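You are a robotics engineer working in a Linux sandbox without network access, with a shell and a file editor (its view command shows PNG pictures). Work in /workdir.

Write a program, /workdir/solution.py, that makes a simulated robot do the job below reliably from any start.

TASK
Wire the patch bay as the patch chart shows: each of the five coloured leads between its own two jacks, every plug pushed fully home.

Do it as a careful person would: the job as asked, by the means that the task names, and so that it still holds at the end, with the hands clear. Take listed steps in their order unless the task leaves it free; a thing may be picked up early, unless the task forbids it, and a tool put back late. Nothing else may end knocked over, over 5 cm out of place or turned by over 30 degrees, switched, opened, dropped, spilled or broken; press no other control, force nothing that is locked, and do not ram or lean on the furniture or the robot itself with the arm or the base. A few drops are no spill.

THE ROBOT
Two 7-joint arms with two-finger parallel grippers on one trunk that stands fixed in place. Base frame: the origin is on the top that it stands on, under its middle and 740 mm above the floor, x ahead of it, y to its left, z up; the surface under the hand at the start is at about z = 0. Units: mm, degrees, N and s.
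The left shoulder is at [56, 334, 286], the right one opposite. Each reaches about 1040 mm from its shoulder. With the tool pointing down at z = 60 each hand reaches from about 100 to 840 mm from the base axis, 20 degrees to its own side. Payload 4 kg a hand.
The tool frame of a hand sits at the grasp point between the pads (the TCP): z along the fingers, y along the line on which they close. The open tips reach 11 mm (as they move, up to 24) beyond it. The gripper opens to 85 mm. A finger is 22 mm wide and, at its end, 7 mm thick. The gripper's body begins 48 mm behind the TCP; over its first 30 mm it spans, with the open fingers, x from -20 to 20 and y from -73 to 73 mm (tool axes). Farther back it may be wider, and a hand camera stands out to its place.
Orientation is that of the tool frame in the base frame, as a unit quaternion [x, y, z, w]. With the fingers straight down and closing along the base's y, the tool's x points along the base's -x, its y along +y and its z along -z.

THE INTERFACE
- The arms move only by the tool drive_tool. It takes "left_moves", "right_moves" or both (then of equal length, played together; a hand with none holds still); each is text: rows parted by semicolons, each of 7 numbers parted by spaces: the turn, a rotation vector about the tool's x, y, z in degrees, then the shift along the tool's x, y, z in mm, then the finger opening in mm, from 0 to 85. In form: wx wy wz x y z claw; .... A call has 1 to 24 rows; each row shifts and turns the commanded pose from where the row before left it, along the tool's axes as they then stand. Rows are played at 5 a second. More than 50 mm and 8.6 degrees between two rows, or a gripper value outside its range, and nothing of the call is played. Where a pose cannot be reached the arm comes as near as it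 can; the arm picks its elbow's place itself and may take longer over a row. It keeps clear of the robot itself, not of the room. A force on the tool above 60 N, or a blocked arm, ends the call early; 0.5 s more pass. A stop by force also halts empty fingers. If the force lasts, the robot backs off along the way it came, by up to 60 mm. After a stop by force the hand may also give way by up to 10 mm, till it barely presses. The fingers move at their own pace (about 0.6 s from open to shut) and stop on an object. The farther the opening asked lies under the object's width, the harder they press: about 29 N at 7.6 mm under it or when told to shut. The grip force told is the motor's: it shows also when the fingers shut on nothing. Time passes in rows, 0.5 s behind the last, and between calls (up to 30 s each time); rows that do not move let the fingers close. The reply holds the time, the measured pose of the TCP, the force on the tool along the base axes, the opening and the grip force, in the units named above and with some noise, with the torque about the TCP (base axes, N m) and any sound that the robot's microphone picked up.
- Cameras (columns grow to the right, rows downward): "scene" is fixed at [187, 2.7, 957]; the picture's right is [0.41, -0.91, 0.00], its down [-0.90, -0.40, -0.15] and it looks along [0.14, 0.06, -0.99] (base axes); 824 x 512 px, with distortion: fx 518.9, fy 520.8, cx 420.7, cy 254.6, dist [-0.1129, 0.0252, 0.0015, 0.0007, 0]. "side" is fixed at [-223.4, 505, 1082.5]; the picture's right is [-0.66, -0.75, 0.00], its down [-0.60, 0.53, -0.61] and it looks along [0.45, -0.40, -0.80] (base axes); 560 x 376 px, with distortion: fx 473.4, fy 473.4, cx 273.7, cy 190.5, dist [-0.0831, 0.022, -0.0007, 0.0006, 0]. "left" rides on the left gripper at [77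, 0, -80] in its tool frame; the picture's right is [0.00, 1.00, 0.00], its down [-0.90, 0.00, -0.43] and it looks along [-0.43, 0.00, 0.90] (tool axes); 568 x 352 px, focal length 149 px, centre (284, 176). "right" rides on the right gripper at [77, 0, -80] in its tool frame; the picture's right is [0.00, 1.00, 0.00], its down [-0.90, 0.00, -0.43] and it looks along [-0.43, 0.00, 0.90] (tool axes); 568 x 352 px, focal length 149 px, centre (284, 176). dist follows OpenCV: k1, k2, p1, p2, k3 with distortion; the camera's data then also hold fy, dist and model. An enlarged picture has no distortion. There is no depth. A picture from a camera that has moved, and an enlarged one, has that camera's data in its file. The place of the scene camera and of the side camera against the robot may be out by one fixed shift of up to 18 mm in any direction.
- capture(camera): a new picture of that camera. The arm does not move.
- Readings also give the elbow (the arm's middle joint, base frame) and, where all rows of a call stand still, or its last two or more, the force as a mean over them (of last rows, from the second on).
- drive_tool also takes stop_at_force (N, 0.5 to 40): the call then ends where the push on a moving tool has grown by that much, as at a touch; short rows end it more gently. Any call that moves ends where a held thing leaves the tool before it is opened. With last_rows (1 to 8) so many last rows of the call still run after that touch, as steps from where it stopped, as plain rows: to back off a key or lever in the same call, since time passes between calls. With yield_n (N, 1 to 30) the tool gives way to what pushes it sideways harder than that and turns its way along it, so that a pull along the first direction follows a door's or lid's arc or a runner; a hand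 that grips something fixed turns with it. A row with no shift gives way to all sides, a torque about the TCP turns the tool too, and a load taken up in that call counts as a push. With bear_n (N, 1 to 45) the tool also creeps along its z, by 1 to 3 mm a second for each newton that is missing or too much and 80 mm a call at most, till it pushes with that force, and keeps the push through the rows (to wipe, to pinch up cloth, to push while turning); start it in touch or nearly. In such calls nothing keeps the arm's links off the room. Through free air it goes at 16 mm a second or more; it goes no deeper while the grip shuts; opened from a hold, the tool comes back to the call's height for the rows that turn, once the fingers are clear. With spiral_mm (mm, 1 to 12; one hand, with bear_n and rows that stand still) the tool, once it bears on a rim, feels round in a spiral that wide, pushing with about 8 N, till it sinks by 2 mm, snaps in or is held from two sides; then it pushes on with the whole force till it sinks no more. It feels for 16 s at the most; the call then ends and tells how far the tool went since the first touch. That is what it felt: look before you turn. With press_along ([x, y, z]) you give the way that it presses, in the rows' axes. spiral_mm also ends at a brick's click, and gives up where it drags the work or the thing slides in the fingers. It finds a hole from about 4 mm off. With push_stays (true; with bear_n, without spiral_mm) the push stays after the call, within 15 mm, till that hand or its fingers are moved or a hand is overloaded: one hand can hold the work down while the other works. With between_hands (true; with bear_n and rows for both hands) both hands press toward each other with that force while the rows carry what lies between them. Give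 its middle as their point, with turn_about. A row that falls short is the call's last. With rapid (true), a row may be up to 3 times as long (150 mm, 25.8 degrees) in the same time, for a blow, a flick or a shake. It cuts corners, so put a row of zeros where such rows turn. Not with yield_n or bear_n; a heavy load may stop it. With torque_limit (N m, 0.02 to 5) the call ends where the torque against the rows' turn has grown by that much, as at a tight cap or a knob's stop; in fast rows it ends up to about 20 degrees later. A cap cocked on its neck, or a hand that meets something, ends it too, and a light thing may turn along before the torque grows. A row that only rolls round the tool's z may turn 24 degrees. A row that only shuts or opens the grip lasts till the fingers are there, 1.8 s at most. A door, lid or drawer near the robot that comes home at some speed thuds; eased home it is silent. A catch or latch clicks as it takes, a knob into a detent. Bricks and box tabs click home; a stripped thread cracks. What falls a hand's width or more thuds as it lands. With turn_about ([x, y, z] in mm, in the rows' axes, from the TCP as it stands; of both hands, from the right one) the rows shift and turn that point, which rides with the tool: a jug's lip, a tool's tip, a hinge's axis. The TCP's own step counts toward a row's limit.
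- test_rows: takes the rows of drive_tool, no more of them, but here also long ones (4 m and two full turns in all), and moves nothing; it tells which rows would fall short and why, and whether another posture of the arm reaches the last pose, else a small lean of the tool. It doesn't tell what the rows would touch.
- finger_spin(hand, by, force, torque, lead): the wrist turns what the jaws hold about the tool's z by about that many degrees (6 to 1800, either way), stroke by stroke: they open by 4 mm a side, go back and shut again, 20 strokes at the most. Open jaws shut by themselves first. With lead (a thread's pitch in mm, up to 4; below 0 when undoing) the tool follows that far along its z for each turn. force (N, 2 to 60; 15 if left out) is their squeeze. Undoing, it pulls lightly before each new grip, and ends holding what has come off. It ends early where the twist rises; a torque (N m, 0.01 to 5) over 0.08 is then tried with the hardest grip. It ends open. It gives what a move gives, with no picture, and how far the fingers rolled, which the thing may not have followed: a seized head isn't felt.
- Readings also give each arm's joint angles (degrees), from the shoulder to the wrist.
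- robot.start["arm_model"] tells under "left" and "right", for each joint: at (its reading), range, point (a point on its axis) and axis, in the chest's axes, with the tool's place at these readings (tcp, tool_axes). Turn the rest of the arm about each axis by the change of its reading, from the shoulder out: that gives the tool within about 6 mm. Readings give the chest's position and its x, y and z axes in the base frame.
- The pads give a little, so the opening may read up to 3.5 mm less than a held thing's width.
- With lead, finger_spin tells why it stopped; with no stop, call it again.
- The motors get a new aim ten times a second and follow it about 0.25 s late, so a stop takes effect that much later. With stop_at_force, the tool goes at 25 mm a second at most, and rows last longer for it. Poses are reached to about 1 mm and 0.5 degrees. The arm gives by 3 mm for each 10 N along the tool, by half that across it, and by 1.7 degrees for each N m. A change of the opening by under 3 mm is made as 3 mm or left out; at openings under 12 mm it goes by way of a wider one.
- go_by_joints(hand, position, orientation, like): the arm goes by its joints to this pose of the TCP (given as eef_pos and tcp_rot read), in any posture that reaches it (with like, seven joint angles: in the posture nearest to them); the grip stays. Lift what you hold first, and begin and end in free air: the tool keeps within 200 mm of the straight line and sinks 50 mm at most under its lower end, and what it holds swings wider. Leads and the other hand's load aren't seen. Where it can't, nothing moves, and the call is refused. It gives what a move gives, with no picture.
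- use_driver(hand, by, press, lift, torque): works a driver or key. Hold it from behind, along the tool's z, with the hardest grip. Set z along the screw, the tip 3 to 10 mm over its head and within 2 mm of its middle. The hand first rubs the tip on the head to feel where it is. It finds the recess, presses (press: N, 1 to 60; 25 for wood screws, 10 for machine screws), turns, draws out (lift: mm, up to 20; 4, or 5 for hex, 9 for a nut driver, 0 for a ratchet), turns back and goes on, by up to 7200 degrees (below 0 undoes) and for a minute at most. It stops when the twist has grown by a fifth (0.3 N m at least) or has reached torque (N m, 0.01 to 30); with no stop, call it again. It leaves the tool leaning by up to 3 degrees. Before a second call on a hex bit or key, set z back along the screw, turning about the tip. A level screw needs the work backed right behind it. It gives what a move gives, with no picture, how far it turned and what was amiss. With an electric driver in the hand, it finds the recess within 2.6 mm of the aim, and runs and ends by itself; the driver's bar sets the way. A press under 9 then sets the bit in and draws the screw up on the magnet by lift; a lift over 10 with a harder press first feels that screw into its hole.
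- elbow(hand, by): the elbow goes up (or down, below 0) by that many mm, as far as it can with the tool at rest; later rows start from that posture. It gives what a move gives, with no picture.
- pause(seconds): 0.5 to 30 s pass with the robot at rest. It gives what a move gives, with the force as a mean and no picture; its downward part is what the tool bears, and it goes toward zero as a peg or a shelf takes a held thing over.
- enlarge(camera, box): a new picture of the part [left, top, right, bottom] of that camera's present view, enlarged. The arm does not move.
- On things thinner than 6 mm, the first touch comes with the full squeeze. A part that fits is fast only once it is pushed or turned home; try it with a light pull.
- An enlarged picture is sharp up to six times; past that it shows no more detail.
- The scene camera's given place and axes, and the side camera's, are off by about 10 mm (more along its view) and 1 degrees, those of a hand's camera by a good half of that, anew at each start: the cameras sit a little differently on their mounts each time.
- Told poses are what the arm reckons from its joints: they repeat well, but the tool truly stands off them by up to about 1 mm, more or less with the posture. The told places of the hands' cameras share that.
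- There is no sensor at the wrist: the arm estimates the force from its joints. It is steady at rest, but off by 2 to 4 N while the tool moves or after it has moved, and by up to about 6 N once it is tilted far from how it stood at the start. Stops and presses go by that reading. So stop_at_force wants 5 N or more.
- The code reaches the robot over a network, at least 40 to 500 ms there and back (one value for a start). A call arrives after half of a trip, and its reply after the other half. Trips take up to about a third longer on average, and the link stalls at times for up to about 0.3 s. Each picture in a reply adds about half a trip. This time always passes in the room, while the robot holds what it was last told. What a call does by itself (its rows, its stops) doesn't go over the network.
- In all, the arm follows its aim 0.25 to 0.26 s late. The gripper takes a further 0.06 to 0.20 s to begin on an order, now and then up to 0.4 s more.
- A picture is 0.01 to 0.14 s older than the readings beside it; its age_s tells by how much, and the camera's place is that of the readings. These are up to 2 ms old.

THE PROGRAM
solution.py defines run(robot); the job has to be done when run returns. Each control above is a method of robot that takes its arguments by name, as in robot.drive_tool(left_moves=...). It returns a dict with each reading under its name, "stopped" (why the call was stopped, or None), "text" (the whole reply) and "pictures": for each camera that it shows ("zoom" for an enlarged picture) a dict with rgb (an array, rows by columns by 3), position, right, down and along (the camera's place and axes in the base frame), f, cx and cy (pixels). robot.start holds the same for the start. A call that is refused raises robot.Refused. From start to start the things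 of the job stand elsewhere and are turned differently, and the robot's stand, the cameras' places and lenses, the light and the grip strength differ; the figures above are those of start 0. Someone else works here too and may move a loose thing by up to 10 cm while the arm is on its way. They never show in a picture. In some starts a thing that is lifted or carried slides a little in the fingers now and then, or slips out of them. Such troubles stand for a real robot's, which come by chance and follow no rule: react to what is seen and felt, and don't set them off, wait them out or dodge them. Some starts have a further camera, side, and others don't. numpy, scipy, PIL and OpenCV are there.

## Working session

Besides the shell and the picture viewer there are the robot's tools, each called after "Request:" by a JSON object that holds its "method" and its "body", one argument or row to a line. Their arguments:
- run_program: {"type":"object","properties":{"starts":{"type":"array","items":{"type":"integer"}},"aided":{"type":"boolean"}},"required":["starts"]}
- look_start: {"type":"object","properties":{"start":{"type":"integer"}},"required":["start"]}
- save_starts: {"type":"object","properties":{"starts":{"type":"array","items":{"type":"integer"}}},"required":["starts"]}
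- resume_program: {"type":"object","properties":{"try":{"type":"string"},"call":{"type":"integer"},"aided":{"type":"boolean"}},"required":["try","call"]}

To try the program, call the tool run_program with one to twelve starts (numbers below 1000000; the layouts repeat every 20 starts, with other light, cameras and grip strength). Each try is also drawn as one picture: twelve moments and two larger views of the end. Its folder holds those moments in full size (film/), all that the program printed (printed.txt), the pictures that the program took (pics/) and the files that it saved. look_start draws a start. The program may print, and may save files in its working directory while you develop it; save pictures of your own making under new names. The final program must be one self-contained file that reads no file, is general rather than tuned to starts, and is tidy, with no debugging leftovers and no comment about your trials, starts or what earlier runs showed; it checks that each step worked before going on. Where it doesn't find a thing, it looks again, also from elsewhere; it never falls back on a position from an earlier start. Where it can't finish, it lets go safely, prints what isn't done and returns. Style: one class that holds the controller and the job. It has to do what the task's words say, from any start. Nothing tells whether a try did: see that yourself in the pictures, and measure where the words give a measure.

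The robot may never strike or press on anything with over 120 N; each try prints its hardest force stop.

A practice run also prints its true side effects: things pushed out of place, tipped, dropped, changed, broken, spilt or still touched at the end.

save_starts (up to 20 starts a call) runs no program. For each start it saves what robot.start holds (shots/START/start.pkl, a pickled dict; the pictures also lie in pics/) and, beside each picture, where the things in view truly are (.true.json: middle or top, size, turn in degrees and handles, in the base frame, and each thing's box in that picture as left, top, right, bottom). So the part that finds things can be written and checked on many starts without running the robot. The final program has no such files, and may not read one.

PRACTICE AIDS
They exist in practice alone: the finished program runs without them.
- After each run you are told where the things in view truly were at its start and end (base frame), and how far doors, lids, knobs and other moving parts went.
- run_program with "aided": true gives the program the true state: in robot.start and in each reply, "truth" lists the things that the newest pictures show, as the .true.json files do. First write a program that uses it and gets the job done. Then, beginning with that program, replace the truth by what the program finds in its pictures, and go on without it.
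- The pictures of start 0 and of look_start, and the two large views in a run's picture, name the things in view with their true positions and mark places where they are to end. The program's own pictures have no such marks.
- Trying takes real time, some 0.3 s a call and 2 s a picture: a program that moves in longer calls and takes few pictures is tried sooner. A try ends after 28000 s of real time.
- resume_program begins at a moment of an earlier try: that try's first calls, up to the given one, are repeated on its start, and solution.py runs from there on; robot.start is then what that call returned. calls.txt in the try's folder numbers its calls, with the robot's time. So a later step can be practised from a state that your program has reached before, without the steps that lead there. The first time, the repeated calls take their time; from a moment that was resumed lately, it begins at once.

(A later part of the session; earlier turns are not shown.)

```bash
cd /workdir; cat src/e_plugs.py
```

```text
    # ------------------------------------------------------------ the plugs

    @staticmethod
    def tint_map(picture, colour):
        """For each pixel, how much it has a lead's colour and how dark it is."""
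        red, blue, light = log_hue(cv2.GaussianBlur(picture["rgb"], (0, 0), 0.7), picture["cast"])
        usual = np.percentile(light, 60)
        hue = np.array(HUES[colour])
        if colour == "white":
            tint = ramp(np.hypot(red - hue[0], blue - hue[1]), 0.24, 0.1) * ramp(light, usual - 0.45, usual - 0.1)
        else:
            along = (red * hue[0] + blue * hue[1]) / np.hypot(*hue)
            tint = ramp(along / np.hypot(*hue), 0.4, 0.68) * ramp(along / (np.hypot(red, blue) + 1e-6), 0.8, 0.92)
        return np.dstack([tint, ramp(light, usual - 0.25, usual - 0.8)]).astype(np.float32)

    @staticmethod
    def plug_score(picture, tints, plugs):
        """How well each of a batch of plug poses fits a picture: about 1 for a true one, 0 for none."""
        middle, axis = plugs[:, :3], pin_way(plugs)
        sight = unit(middle - picture["position"])
        across = unit(np.cross(axis, sight) + 1e-9)
        away, lengthwise = np.cross(across, axis), np.cross(sight, across)
        facing = np.sign(np.sum(axis * sight, 1))[:, None]
        frame = np.stack([axis, across, -facing * away, lengthwise], 1)

        def side(sign, margins):
            return [(t, sign * (BARREL_RADIUS + m), 0, 0) for t in (-15, -9, -3, 3, 9, 15) for m in margins]

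        def ends(margins):
            return [(t * BARREL_HALF, s * 5.0, t * 4.9, t * m) for t in (-1, 1) for s in (-1, 1) for m in margins]

        def mean_at(spots):
            return sample(picture, tints, middle[:, None] + np.array(spots, float) @ frame).mean(1)

        inner, outer = (-0.6, -2.0, -5.0), (0.6, 2.0, 4.5)
        inside, beyond = mean_at(side(-1, inner) + side(1, inner) + 2 * ends(inner)), mean_at(ends(outer))
        beside = np.sort([mean_at(side(sign, outer))[:, 0] for sign in (-1, 1)], 0)     # its twin may lie on one side
        boot, pin = (mean_at([(t * end, 0, 0, 0) for t in (21, 23, 25)]) for end in (-1, 1))
        return inside[:, 0] - 0.5 * beyond[:, 0] - [0.4, 0.1] @ beside + 0.2 * (boot[:, 1] - pin[:, 1])

    @staticmethod
    def edge_map(picture, blur):
        """For each pixel, the products of the colour gradients, taken against the light round it: xx, xy and yy."""
        light = np.square(picture["rgb"].astype(np.float32) + 8)
        image, gain = cv2.GaussianBlur(light, (0, 0), blur), cv2.GaussianBlur(light, (0, 0), blur + 3) ** -0.75
        gx, gy = (cv2.Scharr(image, -1, *order) * gain * (blur / 128) for order in ((1, 0), (0, 1)))
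        return np.dstack([(gx * gx).sum(2), (gx * gy).sum(2), (gy * gy).sum(2)])

    @staticmethod
    def edge_score(picture, edges, plugs):
        """How strong the edges are along the outline of each of a batch of plug poses."""
        middle, axis = plugs[:, None, :3], pin_way(plugs)[:, None]
        t, aside, off, weights, slope = OUTLINE.T
        centres = middle + t[:, None] * axis
        sight = unit(centres - picture["position"])
        across = unit(np.cross(axis, sight) + 1e-9)
        away = np.cross(across, axis)
        side = np.where(OUTLINE_KIND == 1, -np.sign(t * np.sum(axis * sight, -1)), -1.0)
        points = centres + aside[:, None] * across + (side * off)[..., None] * away
        tangents = np.where(OUTLINE_KIND[:, None] == 0, axis + slope[:, None] * across, unit(
            off[:, None] * across - (side * aside)[..., None] * away))
        x, y = np.moveaxis(unit(project(picture, points + tangents) - project(picture, points) + 1e-9), -1, 0)
        xx, xy, yy = np.moveaxis(sample(picture, edges, points, cv2.INTER_CUBIC), -1, 0)
        normal = np.sqrt(np.maximum(y * y * xx - 2 * x * y * xy + x * x * yy, 0))
        along = np.sqrt(np.maximum(x * x * xx + 2 * x * y * xy + y * y * yy, 0))
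        return np.log1p(np.maximum(normal - 0.7 * along, 0) / 0.25) @ weights / weights.sum()

    def floor_under(self, points):
        return BAY_TOP * np.all(np.abs(self.in_bay(points)[..., :2]) < BAY_HALF, -1)

    def barrel_rays(self, picture, tints):
        """Rays from the camera to the blobs of a colour that are as thick as a barrel."""
        barrel = picture["f"] * 2 * BARREL_RADIUS / picture["position"][2]
        blobs = cv2.GaussianBlur(tints[..., 0], (0, 0), barrel / 2.2) - cv2.GaussianBlur(tints[..., 0], (0, 0), 2 * barrel)
        size = int(1.5 * barrel) | 1
        rows, cols = np.nonzero((blobs == cv2.dilate(blobs, np.ones((size, size)))) & (blobs > 0.27))
        best = np.argsort(-blobs[rows, cols])[:12]
        rays = ray_of(picture, np.column_stack([cols[best], rows[best]]))
        return rays[rays[:, 2] < -0.2]

    def plug_scorer(self, pictures, colour):
        """A function that scores plug poses in these pictures: by colour, or by blurred or sharp edges too."""
        tints = [self.tint_map(picture, colour) for picture in pictures]
        for picture in pictures:
            if "edges" not in picture:
                picture["edges"] = [self.edge_map(picture, blur) for blur in (2.2, 1.0)]

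        def score(plugs, sharpness=None):
            fits = [self.plug_score(picture, tint, plugs) for picture, tint in zip(pictures, tints)]
            fit = (np.mean(fits, 0) + np.min(fits, 0)) / 2
            if sharpness is None:
                return fit
            edges = [self.edge_score(picture, picture["edges"][sharpness], plugs) for picture in pictures]
            return np.mean(edges, 0) + (1.0, 0.4)[sharpness] * fit

        return score, tints

    def find_plugs(self, pictures, colour):
        """The plugs of a colour that a pair of pictures shows, each with its score, the plainest first."""
        fit_of, tints = self.plug_scorer(pictures, colour)

        def score(plugs, sharpness=None):
            ends = plug_points(plugs, (-BARREL_HALF, BARREL_HALF, PIN_TIP - 3))
            sunk = np.maximum([4.0, 4.0, 0.0] + self.floor_under(ends) * [1, 1, 0] - ends[..., 2], 0).max(1)
            return fit_of(plugs, sharpness) - 0.02 * sunk

        def polish(start):
            rough, _ = self.search(lambda plugs: score(plugs, 0), start, [1.5, 1.5, 2.5, 4, 9], rounds=6, count=100)
            return self.search(lambda plugs: score(plugs, 1), rough, [0.5, 0.5, 1, 1, 3], rounds=9, count=100)

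        def rough_fit(origin, ray):
            """The best fit on or right beside a ray that is none of the plugs known so far."""
            trials = np.column_stack([origin + np.outer((heights - origin[2]) / ray[2], ray), headings, rises])
            flat = trials[(heights == heights[0]) & (rises == 0)]
            trials = np.vstack([trials, *(flat + [x, y, 0, 0, 0] for x, y, _ in grid((12, 12), 4).reshape(-1, 3))])
            for plug in known:
                trials = trials[np.linalg.norm(np.cross(trials[:, :3] - origin, unit(plug[:3] - origin)), axis=1) > 11]
            scores = score(trials) - 0.001 * np.abs(trials[:, 4]) if len(trials) else np.zeros(1)
            best = (None, 0.0)
            for _ in range(4):
                if scores.max() > 0.35 and best[1] < 0.8:
                    start = trials[np.argmax(scores)]
                    best = max(best, self.search(score, start, [3, 3, 3, 8, 10], rounds=6, count=80), key=lambda pair: pair[1])
                    scores[np.abs(wrap(trials[:, 3] - start[3])) < 45] = 0.0
            return best

        def is_new(plug):
            return self.room_distance(plug[:3]) > -2 and all(
                to_segment(plug_points(plug, (-8, 0, 8)), *plug_points(other, (-45, BARREL_HALF))).min() > 10 for other in known)

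        heights, headings, rises = (x.ravel() for x in np.meshgrid(
            np.r_[7.0, 14:130:8], np.arange(0, 360, 20.0), [0, -30, 30, -60, -85]))
        known = [self.seated_plug(jack) for jack in self.seated]
        found = []
        for picture, tint in zip(pictures, tints):
            for ray in self.barrel_rays(picture, tint):
                for _ in range(2):
                    plug, fit = rough_fit(picture["position"], ray)
                    if fit < 0.6 or not is_new(plug):
                        break
                    tilts = (0, -25, -50, -75) if plug[2] > 18 else (0,)
                    plug, edges = max((polish(np.r_[plug[:3], plug[3] + turn, tilt]) for turn in (0, 180) for tilt in tilts),
                                      key=lambda pair: pair[1])
                    if is_new(plug):
                        known.append(plug)
                        found.append((plug, fit_of(plug[None])[0], edges))
        return sorted(found, key=lambda each: -each[1])

    def seated_plug(self, jack):
        return np.r_[self.on_bay(JACKS[jack]) + UP * BARREL_HALF, 0.0, -90.0]

    def open_jacks(self, colour):
        return [jack for jack in self.wiring[colour] if jack not in self.seated]

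    def loose_plugs(self, pictures, colour):
        """The plugs of a colour that show plainly in a pair of pictures and are not seated."""
        plugs = [plug for plug, fit, edges in self.find_plugs(pictures, colour) if fit > 0.68 and fit + edges > 2.03]
        return [self.settled(plug, pictures) for plug in plugs[:len(self.open_jacks(colour))]]

    def settled(self, plug, pictures):
        """A plug that seems near the surface under it, moved along the line of sight to rest on that surface."""
        ends = plug_points(plug, (-BARREL_HALF, BARREL_HALF, PIN_TIP - 2))
        thickness = np.array([BARREL_RADIUS, BARREL_RADIUS, 0]) * np.cos(np.radians(plug[4])) + [0, 0, 2.5]
        gap = np.min(ends[:, 2] - thickness - self.floor_under(ends))
        sight = plug[:3] - np.mean([picture["position"] for picture in pictures], 0)
        if abs(gap) > np.linalg.norm(sight) / 70:
            return plug
        return np.r_[plug[:3] - gap * sight / min(sight[2], -0.5 * np.linalg.norm(sight)), plug[3:]]

    def take_pair(self, hand, route, target, radius):
        """Pictures of a target from each of two stances, or None if the hand doesn't get there."""
        pictures = []
        for stance in route:
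            if not self.move(hand, [stance]):
                return None
            pictures.append(self.photograph(hand, target, radius))
        return pictures

    def note_plugs(self, pictures, colours):
        """Brings what is known of the loose plugs of these colours up to date from a pair of pictures."""
        def in_view(plug):
            pixels = np.array([project(picture, plug[:3]) / picture["rgb"].shape[1::-1] for picture in pictures])
            return np.all((pixels > 0.08) & (pixels < 0.92))

        for colour in colours:
            seen = self.loose_plugs(pictures, colour)
            unseen = [old for old in self.loose[colour]
                      if not in_view(old) and all(np.linalg.norm(old[:3] - new[:3]) > 15 for new in seen)]
            self.loose[colour] = (seen + unseen)[:len(self.open_jacks(colour))]
            self.desk += [plug[:2] for plug in seen if plug[2] < 10]

    def survey(self, spot, variety=0.0):
        """Looks down on a spot of the desk and notes the bay and the loose plugs; False if no hand can."""
        target = np.r_[spot[:2], 0.0]
        for hand in (self.active, HANDS[self.active == "left"]):
            options = [dict(view, cost=view["cost"] + variety * self.random.random())
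                       for view in self.views_of(hand, target, 360.0, sweep=90.0)]
            if hand != self.active:
                if hand not in self.mounts or not self.choose(options):
                    break
                self.take_turn(hand)
            plan = self.choose(options)
            pictures = plan and self.begin(plan) and self.take_pair(hand, plan["route"], target, 190.0)
            if pictures:
                if not self.track_bay(pictures[1], least=0.33):
                    self.look_for_bay(hand)
                self.note_plugs(pictures, [colour for colour in self.wiring if self.open_jacks(colour)])
                return True
        return False

    def search_desk(self, colours, count, near=None, enough=2, variety=0.0):
        """Surveys so many spots at most, beginning near a place, until the loose plugs of these colours are known."""
        spots = self.on_bay(np.array([[x, y, -BAY_TOP] for x, y in (
            (225, -40), (-225, -40), (40, 130), (0, -150), (0, 0), (-190, 110), (230, 110), (-180, -170), (180, -170),
            (380, -30), (-380, -30), (0, -280))], float))
        order = np.arange(len(spots)) if near is None else np.linalg.norm(spots - near, axis=1)
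        for spot in spots[np.argsort(order)][:count]:
            if all(len(self.loose[colour]) >= min(enough, len(self.open_jacks(colour))) for colour in colours):
                return
            self.survey(spot, variety=variety)

    def rise_of(self, views, jack):
        """How far a jack's plug stands proud in these views of the bay, and how plainly it shows at all."""
        rises = np.arange(-3.0, PIN_LENGTH - 1)
        fits = [self.plug_score(picture, self.tint_map(picture, self.seated[jack]),
                                np.array([[*places[jack] + (BARREL_HALF + rise) * UP, 0.0, -90.0] for rise in rises]))
                for picture, places in views]
        fit = np.cbrt(np.mean(np.maximum(fits, 0) ** 3, 0))
        return rises[np.argmax(fit + 0.04 * (rises == 0))], fit.max()

    def measure_hold(self, hand, hold):
        """How the plug sits in the fingers now, if it was last known to sit in this hold; None if it doesn't show."""
        place, axes = self.tool(hand)
        picture = self.photograph(hand, place + np.array([held_point(hold, t) for t in (-26, 46)]) @ axes.T, 16.0)
        edges = [self.edge_map(picture, blur) for blur in (2.2, 1.0)]
        contact = held_point(hold, -AHEAD)

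        def score(holds, sharpness):
            ways = hold_way(holds)
            way = ways @ axes.T
            plugs = np.column_stack([place + holds[:, :3] @ axes.T, heading_of(way), np.degrees(np.arcsin(way[:, 2]))])
            moved = held_point(holds, -AHEAD) - contact
            along = np.sum(moved * ways, 1)
            changes = np.column_stack([np.linalg.norm((moved - along[:, None] * ways)[:, ::2], axis=1) / 0.8, along / 2.5,
                                       moved[:, 1] / 1.0, (holds[:, 3:] - hold[3:]) / 2.0])
            return self.edge_score(picture, edges[sharpness], plugs) - 0.025 * np.log1p(changes ** 2 / 3).sum(1)

        def moved_by(turn, slide):
            start = hold + [0, 0, 0, turn, 0]
            start[:3] = contact + (AHEAD + slide) * hold_way(start)
            return start

        def polish(start):
            return self.search(lambda holds: score(holds, 1), start, [0.7, 0.3, 0.7, 2, 0.7], rounds=10, count=120)

        starts = [moved_by(turn, slide) for turn in (-26, -13, 0, 13, 26, 40) for slide in (-6, -2, 2, 7, 12)]
        rough = [self.search(lambda holds: score(holds, 0), start, [1.5, 0.6, 1.5, 4, 1.5], rounds=4, count=64) for start in starts]
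        rough.sort(key=lambda pair: -pair[1])
        found, fit = max((polish(start) for start, _ in rough[:6]), key=lambda pair: pair[1])
        sight = unit(found[:3] - CAMERA_AT)
        found, fit = max([(found, fit)] + [polish(found + np.r_[deeper * sight, turn, 0])
                                           for deeper, turn in ((-6, 0), (-3, 0), (3, 0), (6, 0), (-2, -5), (2, 5))],
                         key=lambda pair: pair[1])
        self.last_hold = (found, 0, fit)
        return found if fit > 1.08 or np.linalg.norm((found - hold) / [3, 3, 3, 6, 6]) < 1 else None
```

```bash
cd /workdir; cat src/f_plan.py
```

```text
    # ------------------------------------------------------------ grasps

    @staticmethod
    def hold_for(angle, depth=6.0):
        """The hold with the plug at this angle and its axis this deep in the pads."""
        way = hold_way(np.array([0.0, 0.0, 0.0, angle, 0.0]))
        down = np.sign(angle) * np.array([-way[2], 0.0, way[0]])
        line = (abs(down[0]) * PAD_HALF + down[2] * PAD_END - depth) * down + np.outer(np.arange(-40, 40, 0.1), way)
        on_pad = line[(np.abs(line[:, 0]) <= PAD_HALF) & (line[:, 2] <= PAD_END)]
        return np.r_[on_pad.mean(0) + AHEAD * way, angle, 0.0]

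    @staticmethod
    def grasp_stance(plug, hold, roll=0.0):
        """The stances that take plugs in a hold, rolled about the plug's axis from right above it."""
        way, held = pin_way(plug), hold_way(hold)
        across, roll = np.cross(UP, level(plug[..., 3])), np.radians(roll)[..., None]
        down = np.cos(roll) * np.cross(across, way) + np.sin(roll) * across
        held_down = np.sign(hold[3]) * unit(np.array([-held[2], 0, held[0]]))
        axes = (np.stack([np.broadcast_to(way, down.shape), down, np.cross(way, down)], -1)
                @ np.array([held, held_down, np.cross(held, held_down)]))
        return stance_of(plug[..., :3] - axes @ held_point(hold), axes)

    def grasps(self, hand, plug, angle, margin=2.0):
        """The grasps of a plug at an angle that have room, each as deep as the things round it allow."""
        tips = np.array([[x, y, PAD_END] for x in (-PAD_HALF, PAD_HALF) for y in (-GAP / 2 - 7, GAP / 2 + 7)])
        others = [other for plugs in self.loose.values() for other in plugs if np.linalg.norm(other[:3] - plug[:3]) > 10]
        rolls, found = np.arange(-180.0, 180.0, 6.0), {}
        for depth in np.arange(3.0, 8.1, 0.5):
            hold = self.hold_for(angle, depth)
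            stances = self.grasp_stance(plug, hold, rolls)
            axes = axes_of(stances)
            corners = stances[:, None, :3] + tips @ axes.transpose(0, 2, 1)
            fits = np.flatnonzero(np.all(corners[..., 2] > self.floor_under(corners) + 0.7, 1)
                                  & (axes[:, 2, 2] < -0.3) & (np.abs(stances[:, 4]) < 45))
            rooms = self.hand_clearance(hand, stances[fits, :3], axes[fits])
            balls = stances[fits, None, :3] + HAND_BALLS[:, :3] @ axes[fits].transpose(0, 2, 1)
            crowds = np.full(len(fits), 20.0)
            for other in others:
                apart = to_segment(balls, *plug_points(other, (BOOT_END, PIN_TIP - 5))) - HAND_BALLS[:, 3]
                crowds = np.minimum(crowds, apart.min(1) - BARREL_RADIUS)
            costs = (1.5 * ramp(rooms, 8, 0) + 2 * ramp(crowds, 3, -5) + max(6 - depth, 0) / 2 - depth / 50
                     + np.abs(stances[fits, 4]) / 30 + self.loop_cost(stances[fits]) + 2.5 * self.setback_cost(stances[fits]))
            for k, room, crowd, cost in zip(fits, rooms, crowds, costs):
                if room > margin and crowd > -4 and (k not in found or cost < found[k]["cost"]):
                    found[k] = {"stance": stances[k], "hold": hold, "roll": rolls[k], "cost": cost}
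        return sorted(found.values(), key=lambda grasp: grasp["cost"])

    def keep_reachable(self, hand, choices):
        return [choice for choice, can in zip(choices, self.reachable(hand, [c["stance"] for c in choices])) if can]

    def best_grasps(self, hand, plug, angle, count):
        """A few reachable grasps that differ plainly in their roll, each with the route down to it."""
        kept = []
        for grasp in self.keep_reachable(hand, self.grasps(hand, plug, angle)):
            if len(kept) < count and all(abs(wrap(grasp["roll"] - other["roll"])) > 20 for other in kept):
                route = self.approach(hand, grasp["stance"])
                kept += [dict(grasp, route=route)] if route else []
        return kept

    def approach(self, hand, stance):
        """The stances from the two for a last look at a plug down to its grasp; None if there is no room."""
        for rise in (0.0, 30.0, 60.0):
            looks = side_steps(shifted(stance, rise * UP - (95 + rise) * axes_of(stance)[:, 2]), 50.0)
            route = [*looks, backed(stance, 40 + rise), stance]
            if self.route_clearance(hand, looks) > 8 and self.route_clearance(hand, route) >= 0:
                return route
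        return None

    # ------------------------------------------------------------ ways for a held plug

    def insertions(self, hand, jack, hold, margin=0.0):
        """The ways to stand a held plug in a jack that leave the hand room: its stance at home, and a cost."""
        tip, home = held_point(hold, PIN_TIP), self.on_bay(JACKS[jack]) - UP * PIN_LENGTH
        stances = np.array([stance_with(tip, home, heading, -hold[3], hold[4])
                            for heading in self.bay[2] + np.arange(0, 360, 15)])
        rooms = self.hand_clearance(hand, stances[:, :3], axes_of(stances))
        costs = 2 * ramp(rooms, 7, 0) + self.loop_cost(stances) + self.setback_cost(stances)
        costs += 4 * any(to_segment(self.on_bay(JACKS[jack]), *plug_points(other, (BOOT_END, PIN_TIP))) < 18
                         for plugs in self.loose.values() for other in plugs if other[4] > -90)
        return [{"stance": stance, "cost": cost} for stance, cost, room in zip(stances, costs, rooms) if room >= margin]

    def homes(self, hand, colour, hold, margin=0.0):
        """The insertions of a held plug, in each open jack of its lead, that the arm can reach."""
        return self.keep_reachable(hand, [dict(way, jack=jack) for jack in self.open_jacks(colour)
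                                          for way in self.insertions(hand, jack, hold, margin)])

    @staticmethod
    def over(home):
        """The stance in which a plug is held right over the jack that it is home in at this one."""
        return shifted(home, UP * (PIN_LENGTH + HOVER))

    @staticmethod
    def windings(stance, heading):
        """A stance once for each sensible way of turning to it from a heading."""
        turns = [turn for turn in wrap(stance[3] - heading) + np.array([-360, 0, 360]) if abs(turn) < 240]
        return [np.r_[stance[:3], heading + turn, stance[4:]] for turn in turns]

    def lifted(self, stance, colour, height):
        """A stance raised to a height, or as far as the cord lets it where the lead's other plug is seated."""
        for jack in self.wiring[colour]:
            if jack in self.seated:
                away = np.linalg.norm(stance[:2] - self.on_bay(JACKS[jack])[:2])
                height = min(height, 90 + np.sqrt(max(CORD_REACH ** 2 - away ** 2, 80 ** 2)))
        return raised(stance, height)

    def curl_of(self, colour, plug, stance):
        """The side, in the tool frame of a grasp, to which a plug's cord curls; zero where that isn't known."""
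        twins = [other[:3] - plug[:3] for other in self.loose[colour] if np.linalg.norm(other[:3] - plug[:3]) > 10]
        side = twins[0] if twins else self.curls.get(colour, np.zeros(3))
        return unit(side - (side @ pin_way(plug)) * pin_way(plug) + 1e-9) @ axes_of(stance) * side.any()

    def landing(self, jack, home, curl, turns=0.0):
        """Where a plug's twin comes down when the plug is put in a jack; the palm pushes the cord back a little."""
        way = heading_of(axes_of(home) @ curl - 0.5 * level(home[3]))
        return self.on_bay(JACKS[jack]) * [1, 1, 0] + CORD_CURL * level(way + turns)

    def landing_cost(self, hand, colour, jack, home, curl):
        """How apt a plug's twin is to come down where it can't be grasped."""
        spots = self.landing(jack, home, curl, np.array([-30.0, -15.0, 0.0, 15.0, 30.0]))
        room = np.minimum(self.room_distance(spots), self.body_distance(hand, spots) - 30)
        for other in (plug for each, plugs in self.loose.items() if each != colour for plug in plugs):
            room = np.minimum(room, to_segment(spots, *plug_points(other, (BOOT_END, PIN_TIP))) + 15)
        return 6 * ramp(room, 45, 10).mean()

    def deliveries(self, hand, colour, start, homes, curl):
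        """Options that carry a plug from a stance, over the cords of the finished leads, to one of these homes."""
        first = len(self.open_jacks(colour)) == 2
        heights = [HANG_Z] * first + [SAFE_Z + 10] * (first or len(self.seated) > 1) + [180.0]
        options = []
        for way in homes:
            cost = way["cost"] + (self.landing_cost(hand, colour, way["jack"], way["stance"], curl) if first else 0.0)
            for home, (lower, height) in product(self.windings(way["stance"], start[3]), enumerate(heights)):
                over = self.over(home)
                options.append({"jack": way["jack"], "cost": cost + 2 * lower + abs(home[3] - start[3]) / 120, "route": [
                    self.lifted(start, colour, height), self.lifted(over, colour, height), over, home]})
        return options

    def resting_places(self, hand, colour, plug):
        """Flat poses near a plug, on open desk and within its cord's reach, that suit a grasp for its jack."""
        others = [other for plugs in self.loose.values() for other in plugs if other is not plug]
        anchors = [self.on_bay(JACKS[jack]) for jack in self.wiring[colour] if jack in self.seated]
        spots = np.r_[plug[:2], BARREL_RADIUS] + grid((200, 200), 25).reshape(-1, 3)
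        known = np.vstack([*self.desk, [0, 0], self.chart[:2], self.on_bay(grid(BAY_HALF, 67).reshape(-1, 3))[:, :2]])
        desk = cv2.convexHull(known.astype(np.float32))
        poses = np.array([[*spot, plug[3] + turn, 0] for spot in spots for turn in np.arange(-150, 181, 30.0)
                          if cv2.pointPolygonTest(desk, tuple(spot[:2]), True) > -10]).reshape(-1, 5)
        lengths = plug_points(poses, (-60, -20, 20, 55))
        good = np.minimum(self.room_distance(lengths), self.body_distance(hand, lengths)).min(1) > 25
        for other in others:
            good &= to_segment(lengths, *plug_points(other, (BOOT_END, PIN_TIP))).min(1) > 35
        costs = np.linalg.norm(poses[:, :2] - plug[:2], axis=1) / 80 + np.abs(poses[:, 3] - plug[3]) / 90
        for end in anchors + [other[:3] for other in self.loose[colour] if other is not plug]:
            slack = end - lengths[:, 0]
            good &= np.linalg.norm(slack, axis=1) < 200
            costs += ramp(np.sum(unit(slack) * pin_way(poses), 1), -0.2, 0.8)
        if not good.any():
            return []
        poses, costs, usual = poses[good], costs[good], self.hold_for(45.0)
        stances = self.grasp_stance(poses, usual)
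        handover = np.full(len(poses), np.inf)
        for taker in self.mounts:
            if self.homes(taker, colour, usual, 2.0):
                free = np.flatnonzero(self.hand_clearance(taker, stances[:, :3], axes_of(stances)) > 18)
                free = free[self.reachable(taker, stances[free])]
                handover[free] = np.minimum(handover[free], 0.0 if taker == hand else 1.0 + 3 * len(anchors))
        costs += handover + self.loop_cost(stances)
        return [(poses[k], costs[k]) for k in np.argsort(costs)[:25] if np.isfinite(costs[k])]

    def layings(self, colour, plug, start, hold, places):
        """Options that carry a plug from a stance to one of these resting places."""
        options = []
        for place, cost in places:
            way = plug_points(np.linspace(plug, place, 10)[2:], (BOOT_END, 0, PIN_TIP))
            height = start[2] + 30 if plug[2] < 45 and self.room_distance(way).min() > 4 else SAFE_Z
            for end in self.windings(self.grasp_stance(place + [0, 0, 2, 0, 0], hold), start[3]):
                route = [self.lifted(start, colour, height), self.lifted(end, colour, height), end]
                options.append({"route": route, "place": place, "cost": cost + (height == SAFE_Z)})
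        return options

    def picks(self, hand, colour):
        """Options that take one of a lead's loose plugs straight to one of its open jacks."""
        options = []
        for angle, angle_cost in INSERTION_ANGLES:
            homes = self.homes(hand, colour, self.hold_for(angle), 2.0)
            for plug in self.loose[colour] if homes else ():
                for grasp in self.best_grasps(hand, plug, angle, 4):
                    curl = self.curl_of(colour, plug, grasp["stance"])
                    options += [dict(way, hand=hand, plug=plug, grasp=grasp, route=grasp["route"] + way["route"],
                                     cost=angle_cost + grasp["cost"] + way["cost"])
                                for way in self.deliveries(hand, colour, grasp["stance"], homes, curl)]
        return options

    def shifts(self, hand, colour):
        """Options that take one of a lead's loose plugs to where it can be grasped anew for its jack."""
        options = []
        for plug in self.loose[colour]:
            places = self.resting_places(hand, colour, plug)
            grasps = [dict(grasp, cost=grasp["cost"] + abs(abs(angle) - 90) / 90 + 2 * (angle < 0))
                      for angle in (45.0, 70.0, 90.0, 110.0, 135.0, -45.0, -70.0, -90.0, -110.0, -135.0)
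                      for grasp in self.best_grasps(hand, plug, angle, 2)]
            for grasp in sorted(grasps, key=lambda each: each["cost"])[:8]:
                options += [dict(way, hand=hand, plug=plug, grasp=grasp, route=grasp["route"] + way["route"],
                                 cost=grasp["cost"] + way["cost"])
                            for way in self.layings(colour, plug, grasp["stance"], grasp["hold"], places)]
        return options

    def rakes(self, hand, colour):
        """Options that push one of a lead's loose plugs sideways, off what crowds it, with the pads' corners."""
        options = []
        for plug, side, turn, slant in product(self.loose[colour], (-1, 1), (0, 180), (45.0, 32.0)):
            push = side * np.cross(UP, level(plug[3]))
            ends = plug_points(plug, (BOOT_END, 0, PIN_TIP)) + 35 * push
            room = min([self.room_distance(ends).min()] + [to_segment(ends, *plug_points(other, (BOOT_END, PIN_TIP))).min()
                       for plugs in self.loose.values() for other in plugs if other is not plug])
            corner = np.r_[plug[:2], self.floor_under(plug[:3]) + 2.0] - 8 * push
            start = stance_with([-PAD_HALF, 0, PAD_END], corner, heading_of(push) + turn, slant)
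            route = [shifted(start, 25 * UP), start, shifted(start, 40 * push), shifted(start, 40 * push + 60 * UP)]
            options.append({"hand": hand, "plug": plug, "route": route, "grasp": None,
                            "cost": 3 * ramp(room, 50, 10) + (45 - slant) / 20 + self.random.random()})
        return options
```

```bash
cd /workdir; cat src/g_job.py
```

```text
    # ------------------------------------------------------------ handling

    def holds_plug(self, hand):
        return 9.0 < self.readings[hand + "_opening"] < 17.0

    def held_plug(self, hand, hold):
        """The pose of the plug that a hand holds."""
        place, axes = self.tool(hand)
        way = axes @ hold_way(hold)
        heading = heading_of(way) if way[2] > -0.95 else self.stance(hand)[3]
        return np.r_[place + axes @ held_point(hold), heading, np.degrees(np.arcsin(way[2]))]

    def pin_tip(self, hand, hold):
        place, axes = self.tool(hand)
        return place + axes @ held_point(hold, PIN_TIP)

    def sight(self, plan, colour):
        """Looks at a plan's plug from close by; its pose, or None if it isn't there."""
        hand, where = plan["hand"], plan["plug"][:3]
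        pictures = self.begin(plan) and self.take_pair(hand, plan["route"][:2], where, 65.0)
        if not pictures:
            return None
        self.look_for_bay(hand)
        near = [each for each, plugs in self.loose.items() if any(np.linalg.norm(plug[:3] - where) < 70 for plug in plugs)]
        for views, colours in ((pictures, near), (pictures[1:], [colour])):      # it may have swung between the two
            self.note_plugs(views, colours)
            plug = min(self.loose[colour], key=lambda plug: np.linalg.norm(plug[:3] - where), default=None)
            if plug is not None and np.linalg.norm(plug[:3] - where) < 30:
                return plug
        return None

    def take(self, plan, plug):
        """Grasps a plug from where the hand has looked at it, much as planned; the hold, or None with the hand empty."""
        hand, route = plan["hand"], plan["route"]
        options = []
        for grasp in self.grasps(hand, plug, plan["grasp"]["hold"][3], margin=0.0):
            change = wrap(grasp["stance"][3:] - route[3][3:])
            if np.linalg.norm(change) < 25:
                stance = np.r_[grasp["stance"][:3], route[3][3:] + change]
                options.append({"route": [backed(stance, far) for far in (np.linalg.norm(route[2] - route[3]), 18, 0)],
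                                "hold": grasp["hold"], "cost": grasp["cost"] + np.linalg.norm(change) / 40})
        grasp = self.playable(hand, options)
        if not grasp:
            return None
        if self.move(hand, grasp["route"][:2], step=30.0):
            self.move(hand, grasp["route"][2:], step=5.0, stop_at_force=10)
            if np.linalg.norm(self.tool(hand)[0] - grasp["route"][2][:3]) < 5.5:
                self.set_fingers(hand, 0.0)
                if self.holds_plug(hand):
                    return grasp["hold"]
        self.let_go(hand)
        return None

    def rake(self, plan):
        """Sets the pads' corners down beside a plug, as deep as they go, and pushes it sideways."""
        hand, (_, start, end, _) = plan["hand"], plan["route"]
        if self.begin(plan):
            self.move(hand, [start], step=2.5, stop_at_force=6)
            self.move(hand, [self.stance(hand, start[3]) + end - start], step=5.0, stop_at_force=12)
            self.let_go(hand)

    def let_go(self, hand):
        """Opens the fingers and draws the hand back along them, out of any cord, and up."""
        self.set_fingers(hand, GAP)
        here = self.stance(hand)
        backs = [shifted(here, 12 * UP - far * axes_of(here)[:, 2]) for far in (150, 110, 70, 35, 0)]
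        way = self.playable(hand, [{"route": [back, raised(back, SAFE_Z)], "cost": 2 * k} for k, back in enumerate(backs)])
        self.move(hand, way["route"] if way else [raised(here, SAFE_Z)], step=25.0)

    def carry(self, hand, route):
        """Eases a held plug off what it rests on and takes it along a route; whether it got there."""
        return (self.move(hand, [shifted(self.stance(hand, route[0][3]), 15 * UP)], step=8.0)
                and self.move(hand, route, step=30.0) and self.holds_plug(hand))

    def line_up(self, hand, jack, grasped):
        """Measures the held plug and the jack and stands the one upright over the other.

        Gives the hold and the stance in which the plug will be home; either is None if it can't be had.
        """
        hold = grasped
        for _ in range(4):
            if not self.holds_plug(hand):
                break
            hold = self.measure_hold(hand, grasped)
            if hold is None and self.move(hand, [shifted(self.stance(hand), 30 * UP)]):
                hold = self.measure_hold(hand, grasped)
            if hold is None or not firm(hold):
                break
            picture = self.photograph(hand, self.on_bay(JACKS[jack]), 85.0)
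            if not (self.track_bay(picture, least=0.2) or self.look_for_bay(hand)):
                break
            here = self.stance(hand)
            way = self.playable(hand, [
                {"route": [self.over(home), home], "cost": way["cost"] + abs(home[3] - here[3]) / 25}
                for way in self.insertions(hand, jack, hold) for home in self.windings(way["stance"], here[3])])
            if not way:
                break
            over, home = way["route"]
            if np.linalg.norm((over - here)[:2]) < 25 and np.linalg.norm((over - here)[3:]) < 9:
                return hold, shifted(home, self.jack_places(picture)[jack] - self.on_bay(JACKS[jack]))
            self.move(hand, [over], step=30.0)
        return hold, None

    def enter(self, hand, home, offsets):
        """Feels for the jack's mouth at these offsets; the stance for home once the pin is in, or None."""
        for offset in offsets:
            aim = shifted(home, turned(home[3]) @ np.r_[offset, 0])
            if not self.move(hand, [shifted(aim, UP * (PIN_LENGTH + 5))], step=25.0) or not self.holds_plug(hand):
                return None
            self.move(hand, [shifted(aim, UP * (PIN_LENGTH - 12))], step=2.5, stop_at_force=10)
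            if self.stance(hand)[2] - aim[2] < PIN_LENGTH - 7:
                return aim
            self.move(hand, [shifted(self.stance(hand, home[3]), 8 * UP)])
        return None

    def push_home(self, hand, home):
        """Pushes the pin down its jack and eases off; whether the plug was heard to snap home."""
        self.heard.discard("snap")
        goal = shifted(home, -4 * UP)
        for _ in range(3):
            self.move(hand, [goal], step=3.0, stop_at_force=40)
            push = self.readings[hand + "_contact_force"][2]
            if "snap" in self.heard or self.readings["stopped"] or push > 32:
                break
            goal = shifted(self.stance(hand), -3 * UP)
        self.last_push = (self.stance(hand)[2] - home[2], push, bool(self.readings["stopped"]))
        self.move(hand, [shifted(self.stance(hand), UP * 0.18 * max(push, 0))])
        return "snap" in self.heard

    def plug_in(self, hand, colour, jack, grasped):
        """Puts the plug that is held over a jack into it and notes it as seated; its last known hold."""
        for count, offsets in enumerate(SEARCHES):
            hold, home = self.line_up(hand, jack, grasped)
            if home is None:
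                break
            aim = self.enter(hand, home, offsets)
            if aim is not None and self.push_home(hand, aim):
                self.seated[jack] = colour
                break
            self.setbacks += [home] * (count > 0)
            self.move(hand, [raised(self.stance(hand), self.over(home)[2])], step=15.0)
        return hold

    def lay_down(self, hand, colour, hold):
        """Lays the held plug on open desk, still in the fingers; False if no good place is within reach."""
        here, plug = self.stance(hand), self.held_plug(hand, hold)
        way = self.playable(hand, self.layings(colour, plug, here, hold, self.resting_places(hand, colour, plug)))
        if way:
            self.carry(hand, [*way["route"][:2], shifted(way["route"][2], 15 * UP)])
        low = self.stance(hand)
        drop = min(self.held_plug(hand, hold)[2] - BARREL_RADIUS, self.pin_tip(hand, hold)[2] - PIN_RADIUS)
        while drop > 0 and self.route_clearance(hand, [low, shifted(low, -drop * UP)]) < 0:
            drop -= 5
        self.move(hand, [shifted(low, -max(drop, 0) * UP)], step=5.0, stop_at_force=7)
        return bool(way)

    def regrip(self, hand, colour, hold, curl):
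        """Takes a plug that lies between the fingers anew for its jack, keeping it caged; the hold, or None."""
        here, plug = self.stance(hand), self.held_plug(hand, hold)
        if hold[3] < 20 or plug[2] > BARREL_RADIUS + 5 or not self.holds_plug(hand):
            return None
        plug[2], plug[4] = BARREL_RADIUS, 0.0
        options = []
        for angle, angle_cost in INSERTION_ANGLES:
            sweep = [self.grasp_stance(plug, self.hold_for(between))
                     for between in np.linspace(hold[3], angle, int(abs(hold[3] - angle) / 6) + 2)]
            sweep = [np.r_[stance[:3], here[3] + wrap(stance[3] - here[3]), stance[4:]] for stance in sweep]
            homes = self.homes(hand, colour, self.hold_for(angle), 2.0)
            options += [{"sweep": sweep, "angle": angle, "route": sweep + way["route"], "cost": angle_cost + way["cost"]}
                        for way in self.deliveries(hand, colour, sweep[-1], homes, curl)]
        way = self.playable(hand, options)
        if not way:
            return None
        self.set_fingers(hand, CAGE)
        if not self.move(hand, way["sweep"], stop_at_force=10):
            return None
        self.set_fingers(hand, 0.0)
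        return self.hold_for(way["angle"]) if self.holds_plug(hand) else None

    def deliver(self, hand, colour, plug, hold):
        """Gets a held plug into a jack, with a fresh grip where its hold won't do; else lays it down.

        Gives the spot at which to look for what is left loose of its lead.
        """
        curl, spot = self.curl_of(colour, plug, self.stance(hand)), None
        self.loose[colour] = [other for other in self.loose[colour] if other is not plug]
        for regrips in (2, 1, 0):
            homes = self.homes(hand, colour, hold) if firm(hold) else []
            way = self.playable(hand, self.deliveries(hand, colour, self.stance(hand), homes, curl))
            if way and self.carry(hand, way["route"][:-1]):
                self.loose[colour] = []
                hold = self.plug_in(hand, colour, way["jack"], hold)
                if way["jack"] in self.seated:
                    self.curls[colour] = self.tool(hand)[1] @ curl
                    spot = self.landing(way["jack"], self.stance(hand), curl)
            if spot is not None or not self.holds_plug(hand):
                break
            laid = self.lay_down(hand, colour, self.hold_for(90.0) if hold is None else hold)
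            hold = self.regrip(hand, colour, hold, curl) if laid and regrips and hold is not None else None
            if hold is None:
                break
        spot = self.tool(hand)[0] if spot is None else spot
        self.let_go(hand)
        self.loose[colour] = []
        return spot

    def best_plan(self, colour, limit=np.inf):
        """The cheapest plan of either hand for one of a lead's loose plugs, with that hand ready; or None."""
        hands = sorted(self.mounts, key=lambda hand: hand != self.active)
        least, best, kind = limit, None, None
        for (options_for, extra), hand in product(((self.picks, 0.0), (self.shifts, 4.5), (self.rakes, 9.0)), hands):
            extra += 1.0 * (hand != self.active)
            plan = self.choose(options_for(hand, colour)) if least > extra + 3.0 else None
            if plan and plan["cost"] + extra < least:
                least, best, kind = plan["cost"] + extra, plan, options_for
        if best and best["hand"] != self.active:
            self.take_turn(best["hand"])
            best = self.choose(kind(best["hand"], colour))
        if best and self.openings[self.active] != GAP:
            self.set_fingers(self.active, GAP)
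        return best

    def replug(self, colour, jack):
        """Pulls a lead's seated plug, lifts its twin out of a tight spot by the cord and plugs it in anew.

        Gives the spot at which to look for what is left loose of the lead.
        """
        del self.seated[jack]
        self.loose[colour] = [self.seated_plug(jack)]
        plan = self.best_plan(colour)
        if plan and plan["grasp"] and self.begin(plan):
            self.look_for_bay(self.active)
            plug = self.loose[colour][0] = self.seated_plug(jack)
            hold = self.take(plan, plug)
            if hold is not None:
                spot = self.deliver(self.active, colour, plug, hold)
                self.heard.discard("pop")
                return spot
            self.setbacks.append(plan["route"][3])
        self.seated[jack], self.loose[colour] = colour, []
        return self.on_bay(JACKS[jack])

    def place_one(self, colour, variety):
        """One try at getting one more of a lead's plugs into its jack."""
        taken = [jack for jack in self.wiring[colour] if jack in self.seated]
        if not self.loose[colour]:
            self.search_desk([colour], 4 if taken else 12, self.on_bay(JACKS[taken or self.wiring[colour]].mean(0)), 1, variety)
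        if len(self.loose[colour]) == 1 and not taken:
            self.survey(self.loose[colour][0], variety=variety)
        plan = self.best_plan(colour, 13.0 if taken else np.inf)
        if not plan and not taken:
            self.loose[colour] = []
            return
        if not plan:
            spot = self.replug(colour, taken[0])
        elif not plan["grasp"]:
            spot = plan["plug"]
            self.rake(plan)
            self.setbacks = [stance for stance in self.setbacks if np.linalg.norm(stance[:3] - spot[:3]) > 45]
        elif (plug := self.sight(plan, colour)) is None or (hold := self.take(plan, plug)) is None:
            spot = plan["plug"]
            self.setbacks.append(plan["route"][3])
        else:
            spot = self.deliver(self.active, colour, plug, hold)
        if self.open_jacks(colour):
            self.survey(spot, variety=variety)

    # ------------------------------------------------------------ the job

    def find_things(self):
        """Finds the bay and the chart from afar, with the hands drawn aside if need be; whether they show."""
        pictures = self.robot.start["pictures"]
        for _ in range(4):
            found = [self.find_bay(picture, (380, 0), (280, 620)) for picture in pictures.values()]
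            best, share, _ = max(found, key=lambda each: each[1])
            if share > 0.7:
                self.bay = np.median([bay for bay, share, _ in found if share > 0.7 and np.abs(bay - best).max() < 60], 0)
                self.chart, _ = self.find_chart(list(pictures.values()))
                return True
            for hand, side in zip(HANDS, (1, -1)):
                self.move(hand, [shifted(self.stance(hand), [-30.0, 60.0 * side, 40.0])])
            pictures = {name: self.ask("capture", camera=name)["pictures"][name] for name in pictures}
        return False

    def read_wiring(self):
        """Reads the chart from close by, from another side if it doesn't read plainly."""
        hand = self.active
        for turn in (0, 30, -30, 15, -15):
            middle = self.on_chart(self.chart[None], np.zeros((1, 2)))[0, 0]
            options = self.views_of(hand, middle, 300.0, (25.0, 45.0))
            for option in options:
                option["cost"] = abs(wrap(option["route"][0][3] - self.chart[2] - 90 - turn)) / 20
            plan = self.choose([option for option in options if option["cost"] < 3])
            if plan and self.begin(plan):
                picture = self.photograph(hand, middle, 190.0)
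                chart, plainness = self.find_chart([picture])
                if plainness > 0.75:
                    self.chart = chart
                    self.wiring = self.read_chart(picture)
                    if self.wiring:
                        return True
        return False

    def get_bearings(self):
        """Finds the bay, sets the hands' cameras right and reads the chart; whether the work can begin."""
        if not self.find_things():
            return False
        for hand in HANDS:
            self.take_turn(hand)
            self.calibrate(hand)
        for hand in reversed(self.mounts):
            self.take_turn(hand)
            if self.read_wiring():
                return True
        return False

    def inspect(self):
        """Looks at the bay from several sides and strikes the plugs that aren't home off the list of seated ones."""
        hand, seen_from, views = self.active, [], []
        for _ in range(7):
            if len(views) < 4 and self.fresh_view(hand, self.views_of(hand, self.on_bay(20 * UP), 330.0, (35.0,)), seen_from):
                self.tag = "inspect"
                picture = self.photograph(hand, self.on_bay(JACKS + 20 * UP), 30.0)
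                if self.track_bay(picture, least=0.2) or self.look_for_bay(hand):
                    views.append((picture, self.jack_places(picture)))
        allowed = 2.5 if "pop" in self.heard else 4.0
        self.heard.discard("pop")
        for jack, colour in list(self.seated.items()) if views else ():
            rise, plainness = self.rise_of(views, jack)
            if plainness < 0.22 or rise > allowed:
                del self.seated[jack]
                self.loose[colour] = [self.seated_plug(jack) + [0, 0, rise, 0, 0]] * (plainness >= 0.22)

    def run(self):
        if not self.get_bearings():
            print("Not done: the bay or the chart could not be made out.")
            return
        self.search_desk(list(self.wiring), 4)
        order = sorted(self.wiring, key=lambda colour: np.abs(JACKS[self.wiring[colour], 0]).sum())
        for lap in range(4):
            for colour, count in product(order, range(6)):
                if self.open_jacks(colour):
                    self.place_one(colour, variety=2.0 * (lap > 0 or count > 2))
                    if "pop" in self.heard:
                        self.inspect()
            self.inspect()
            if not any(map(self.open_jacks, order)):
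                break
        self.park(self.active)
        for colour in filter(self.open_jacks, order):
            print(f"Not done: {len(self.open_jacks(colour))} of the {colour} lead's plugs not home.")
```

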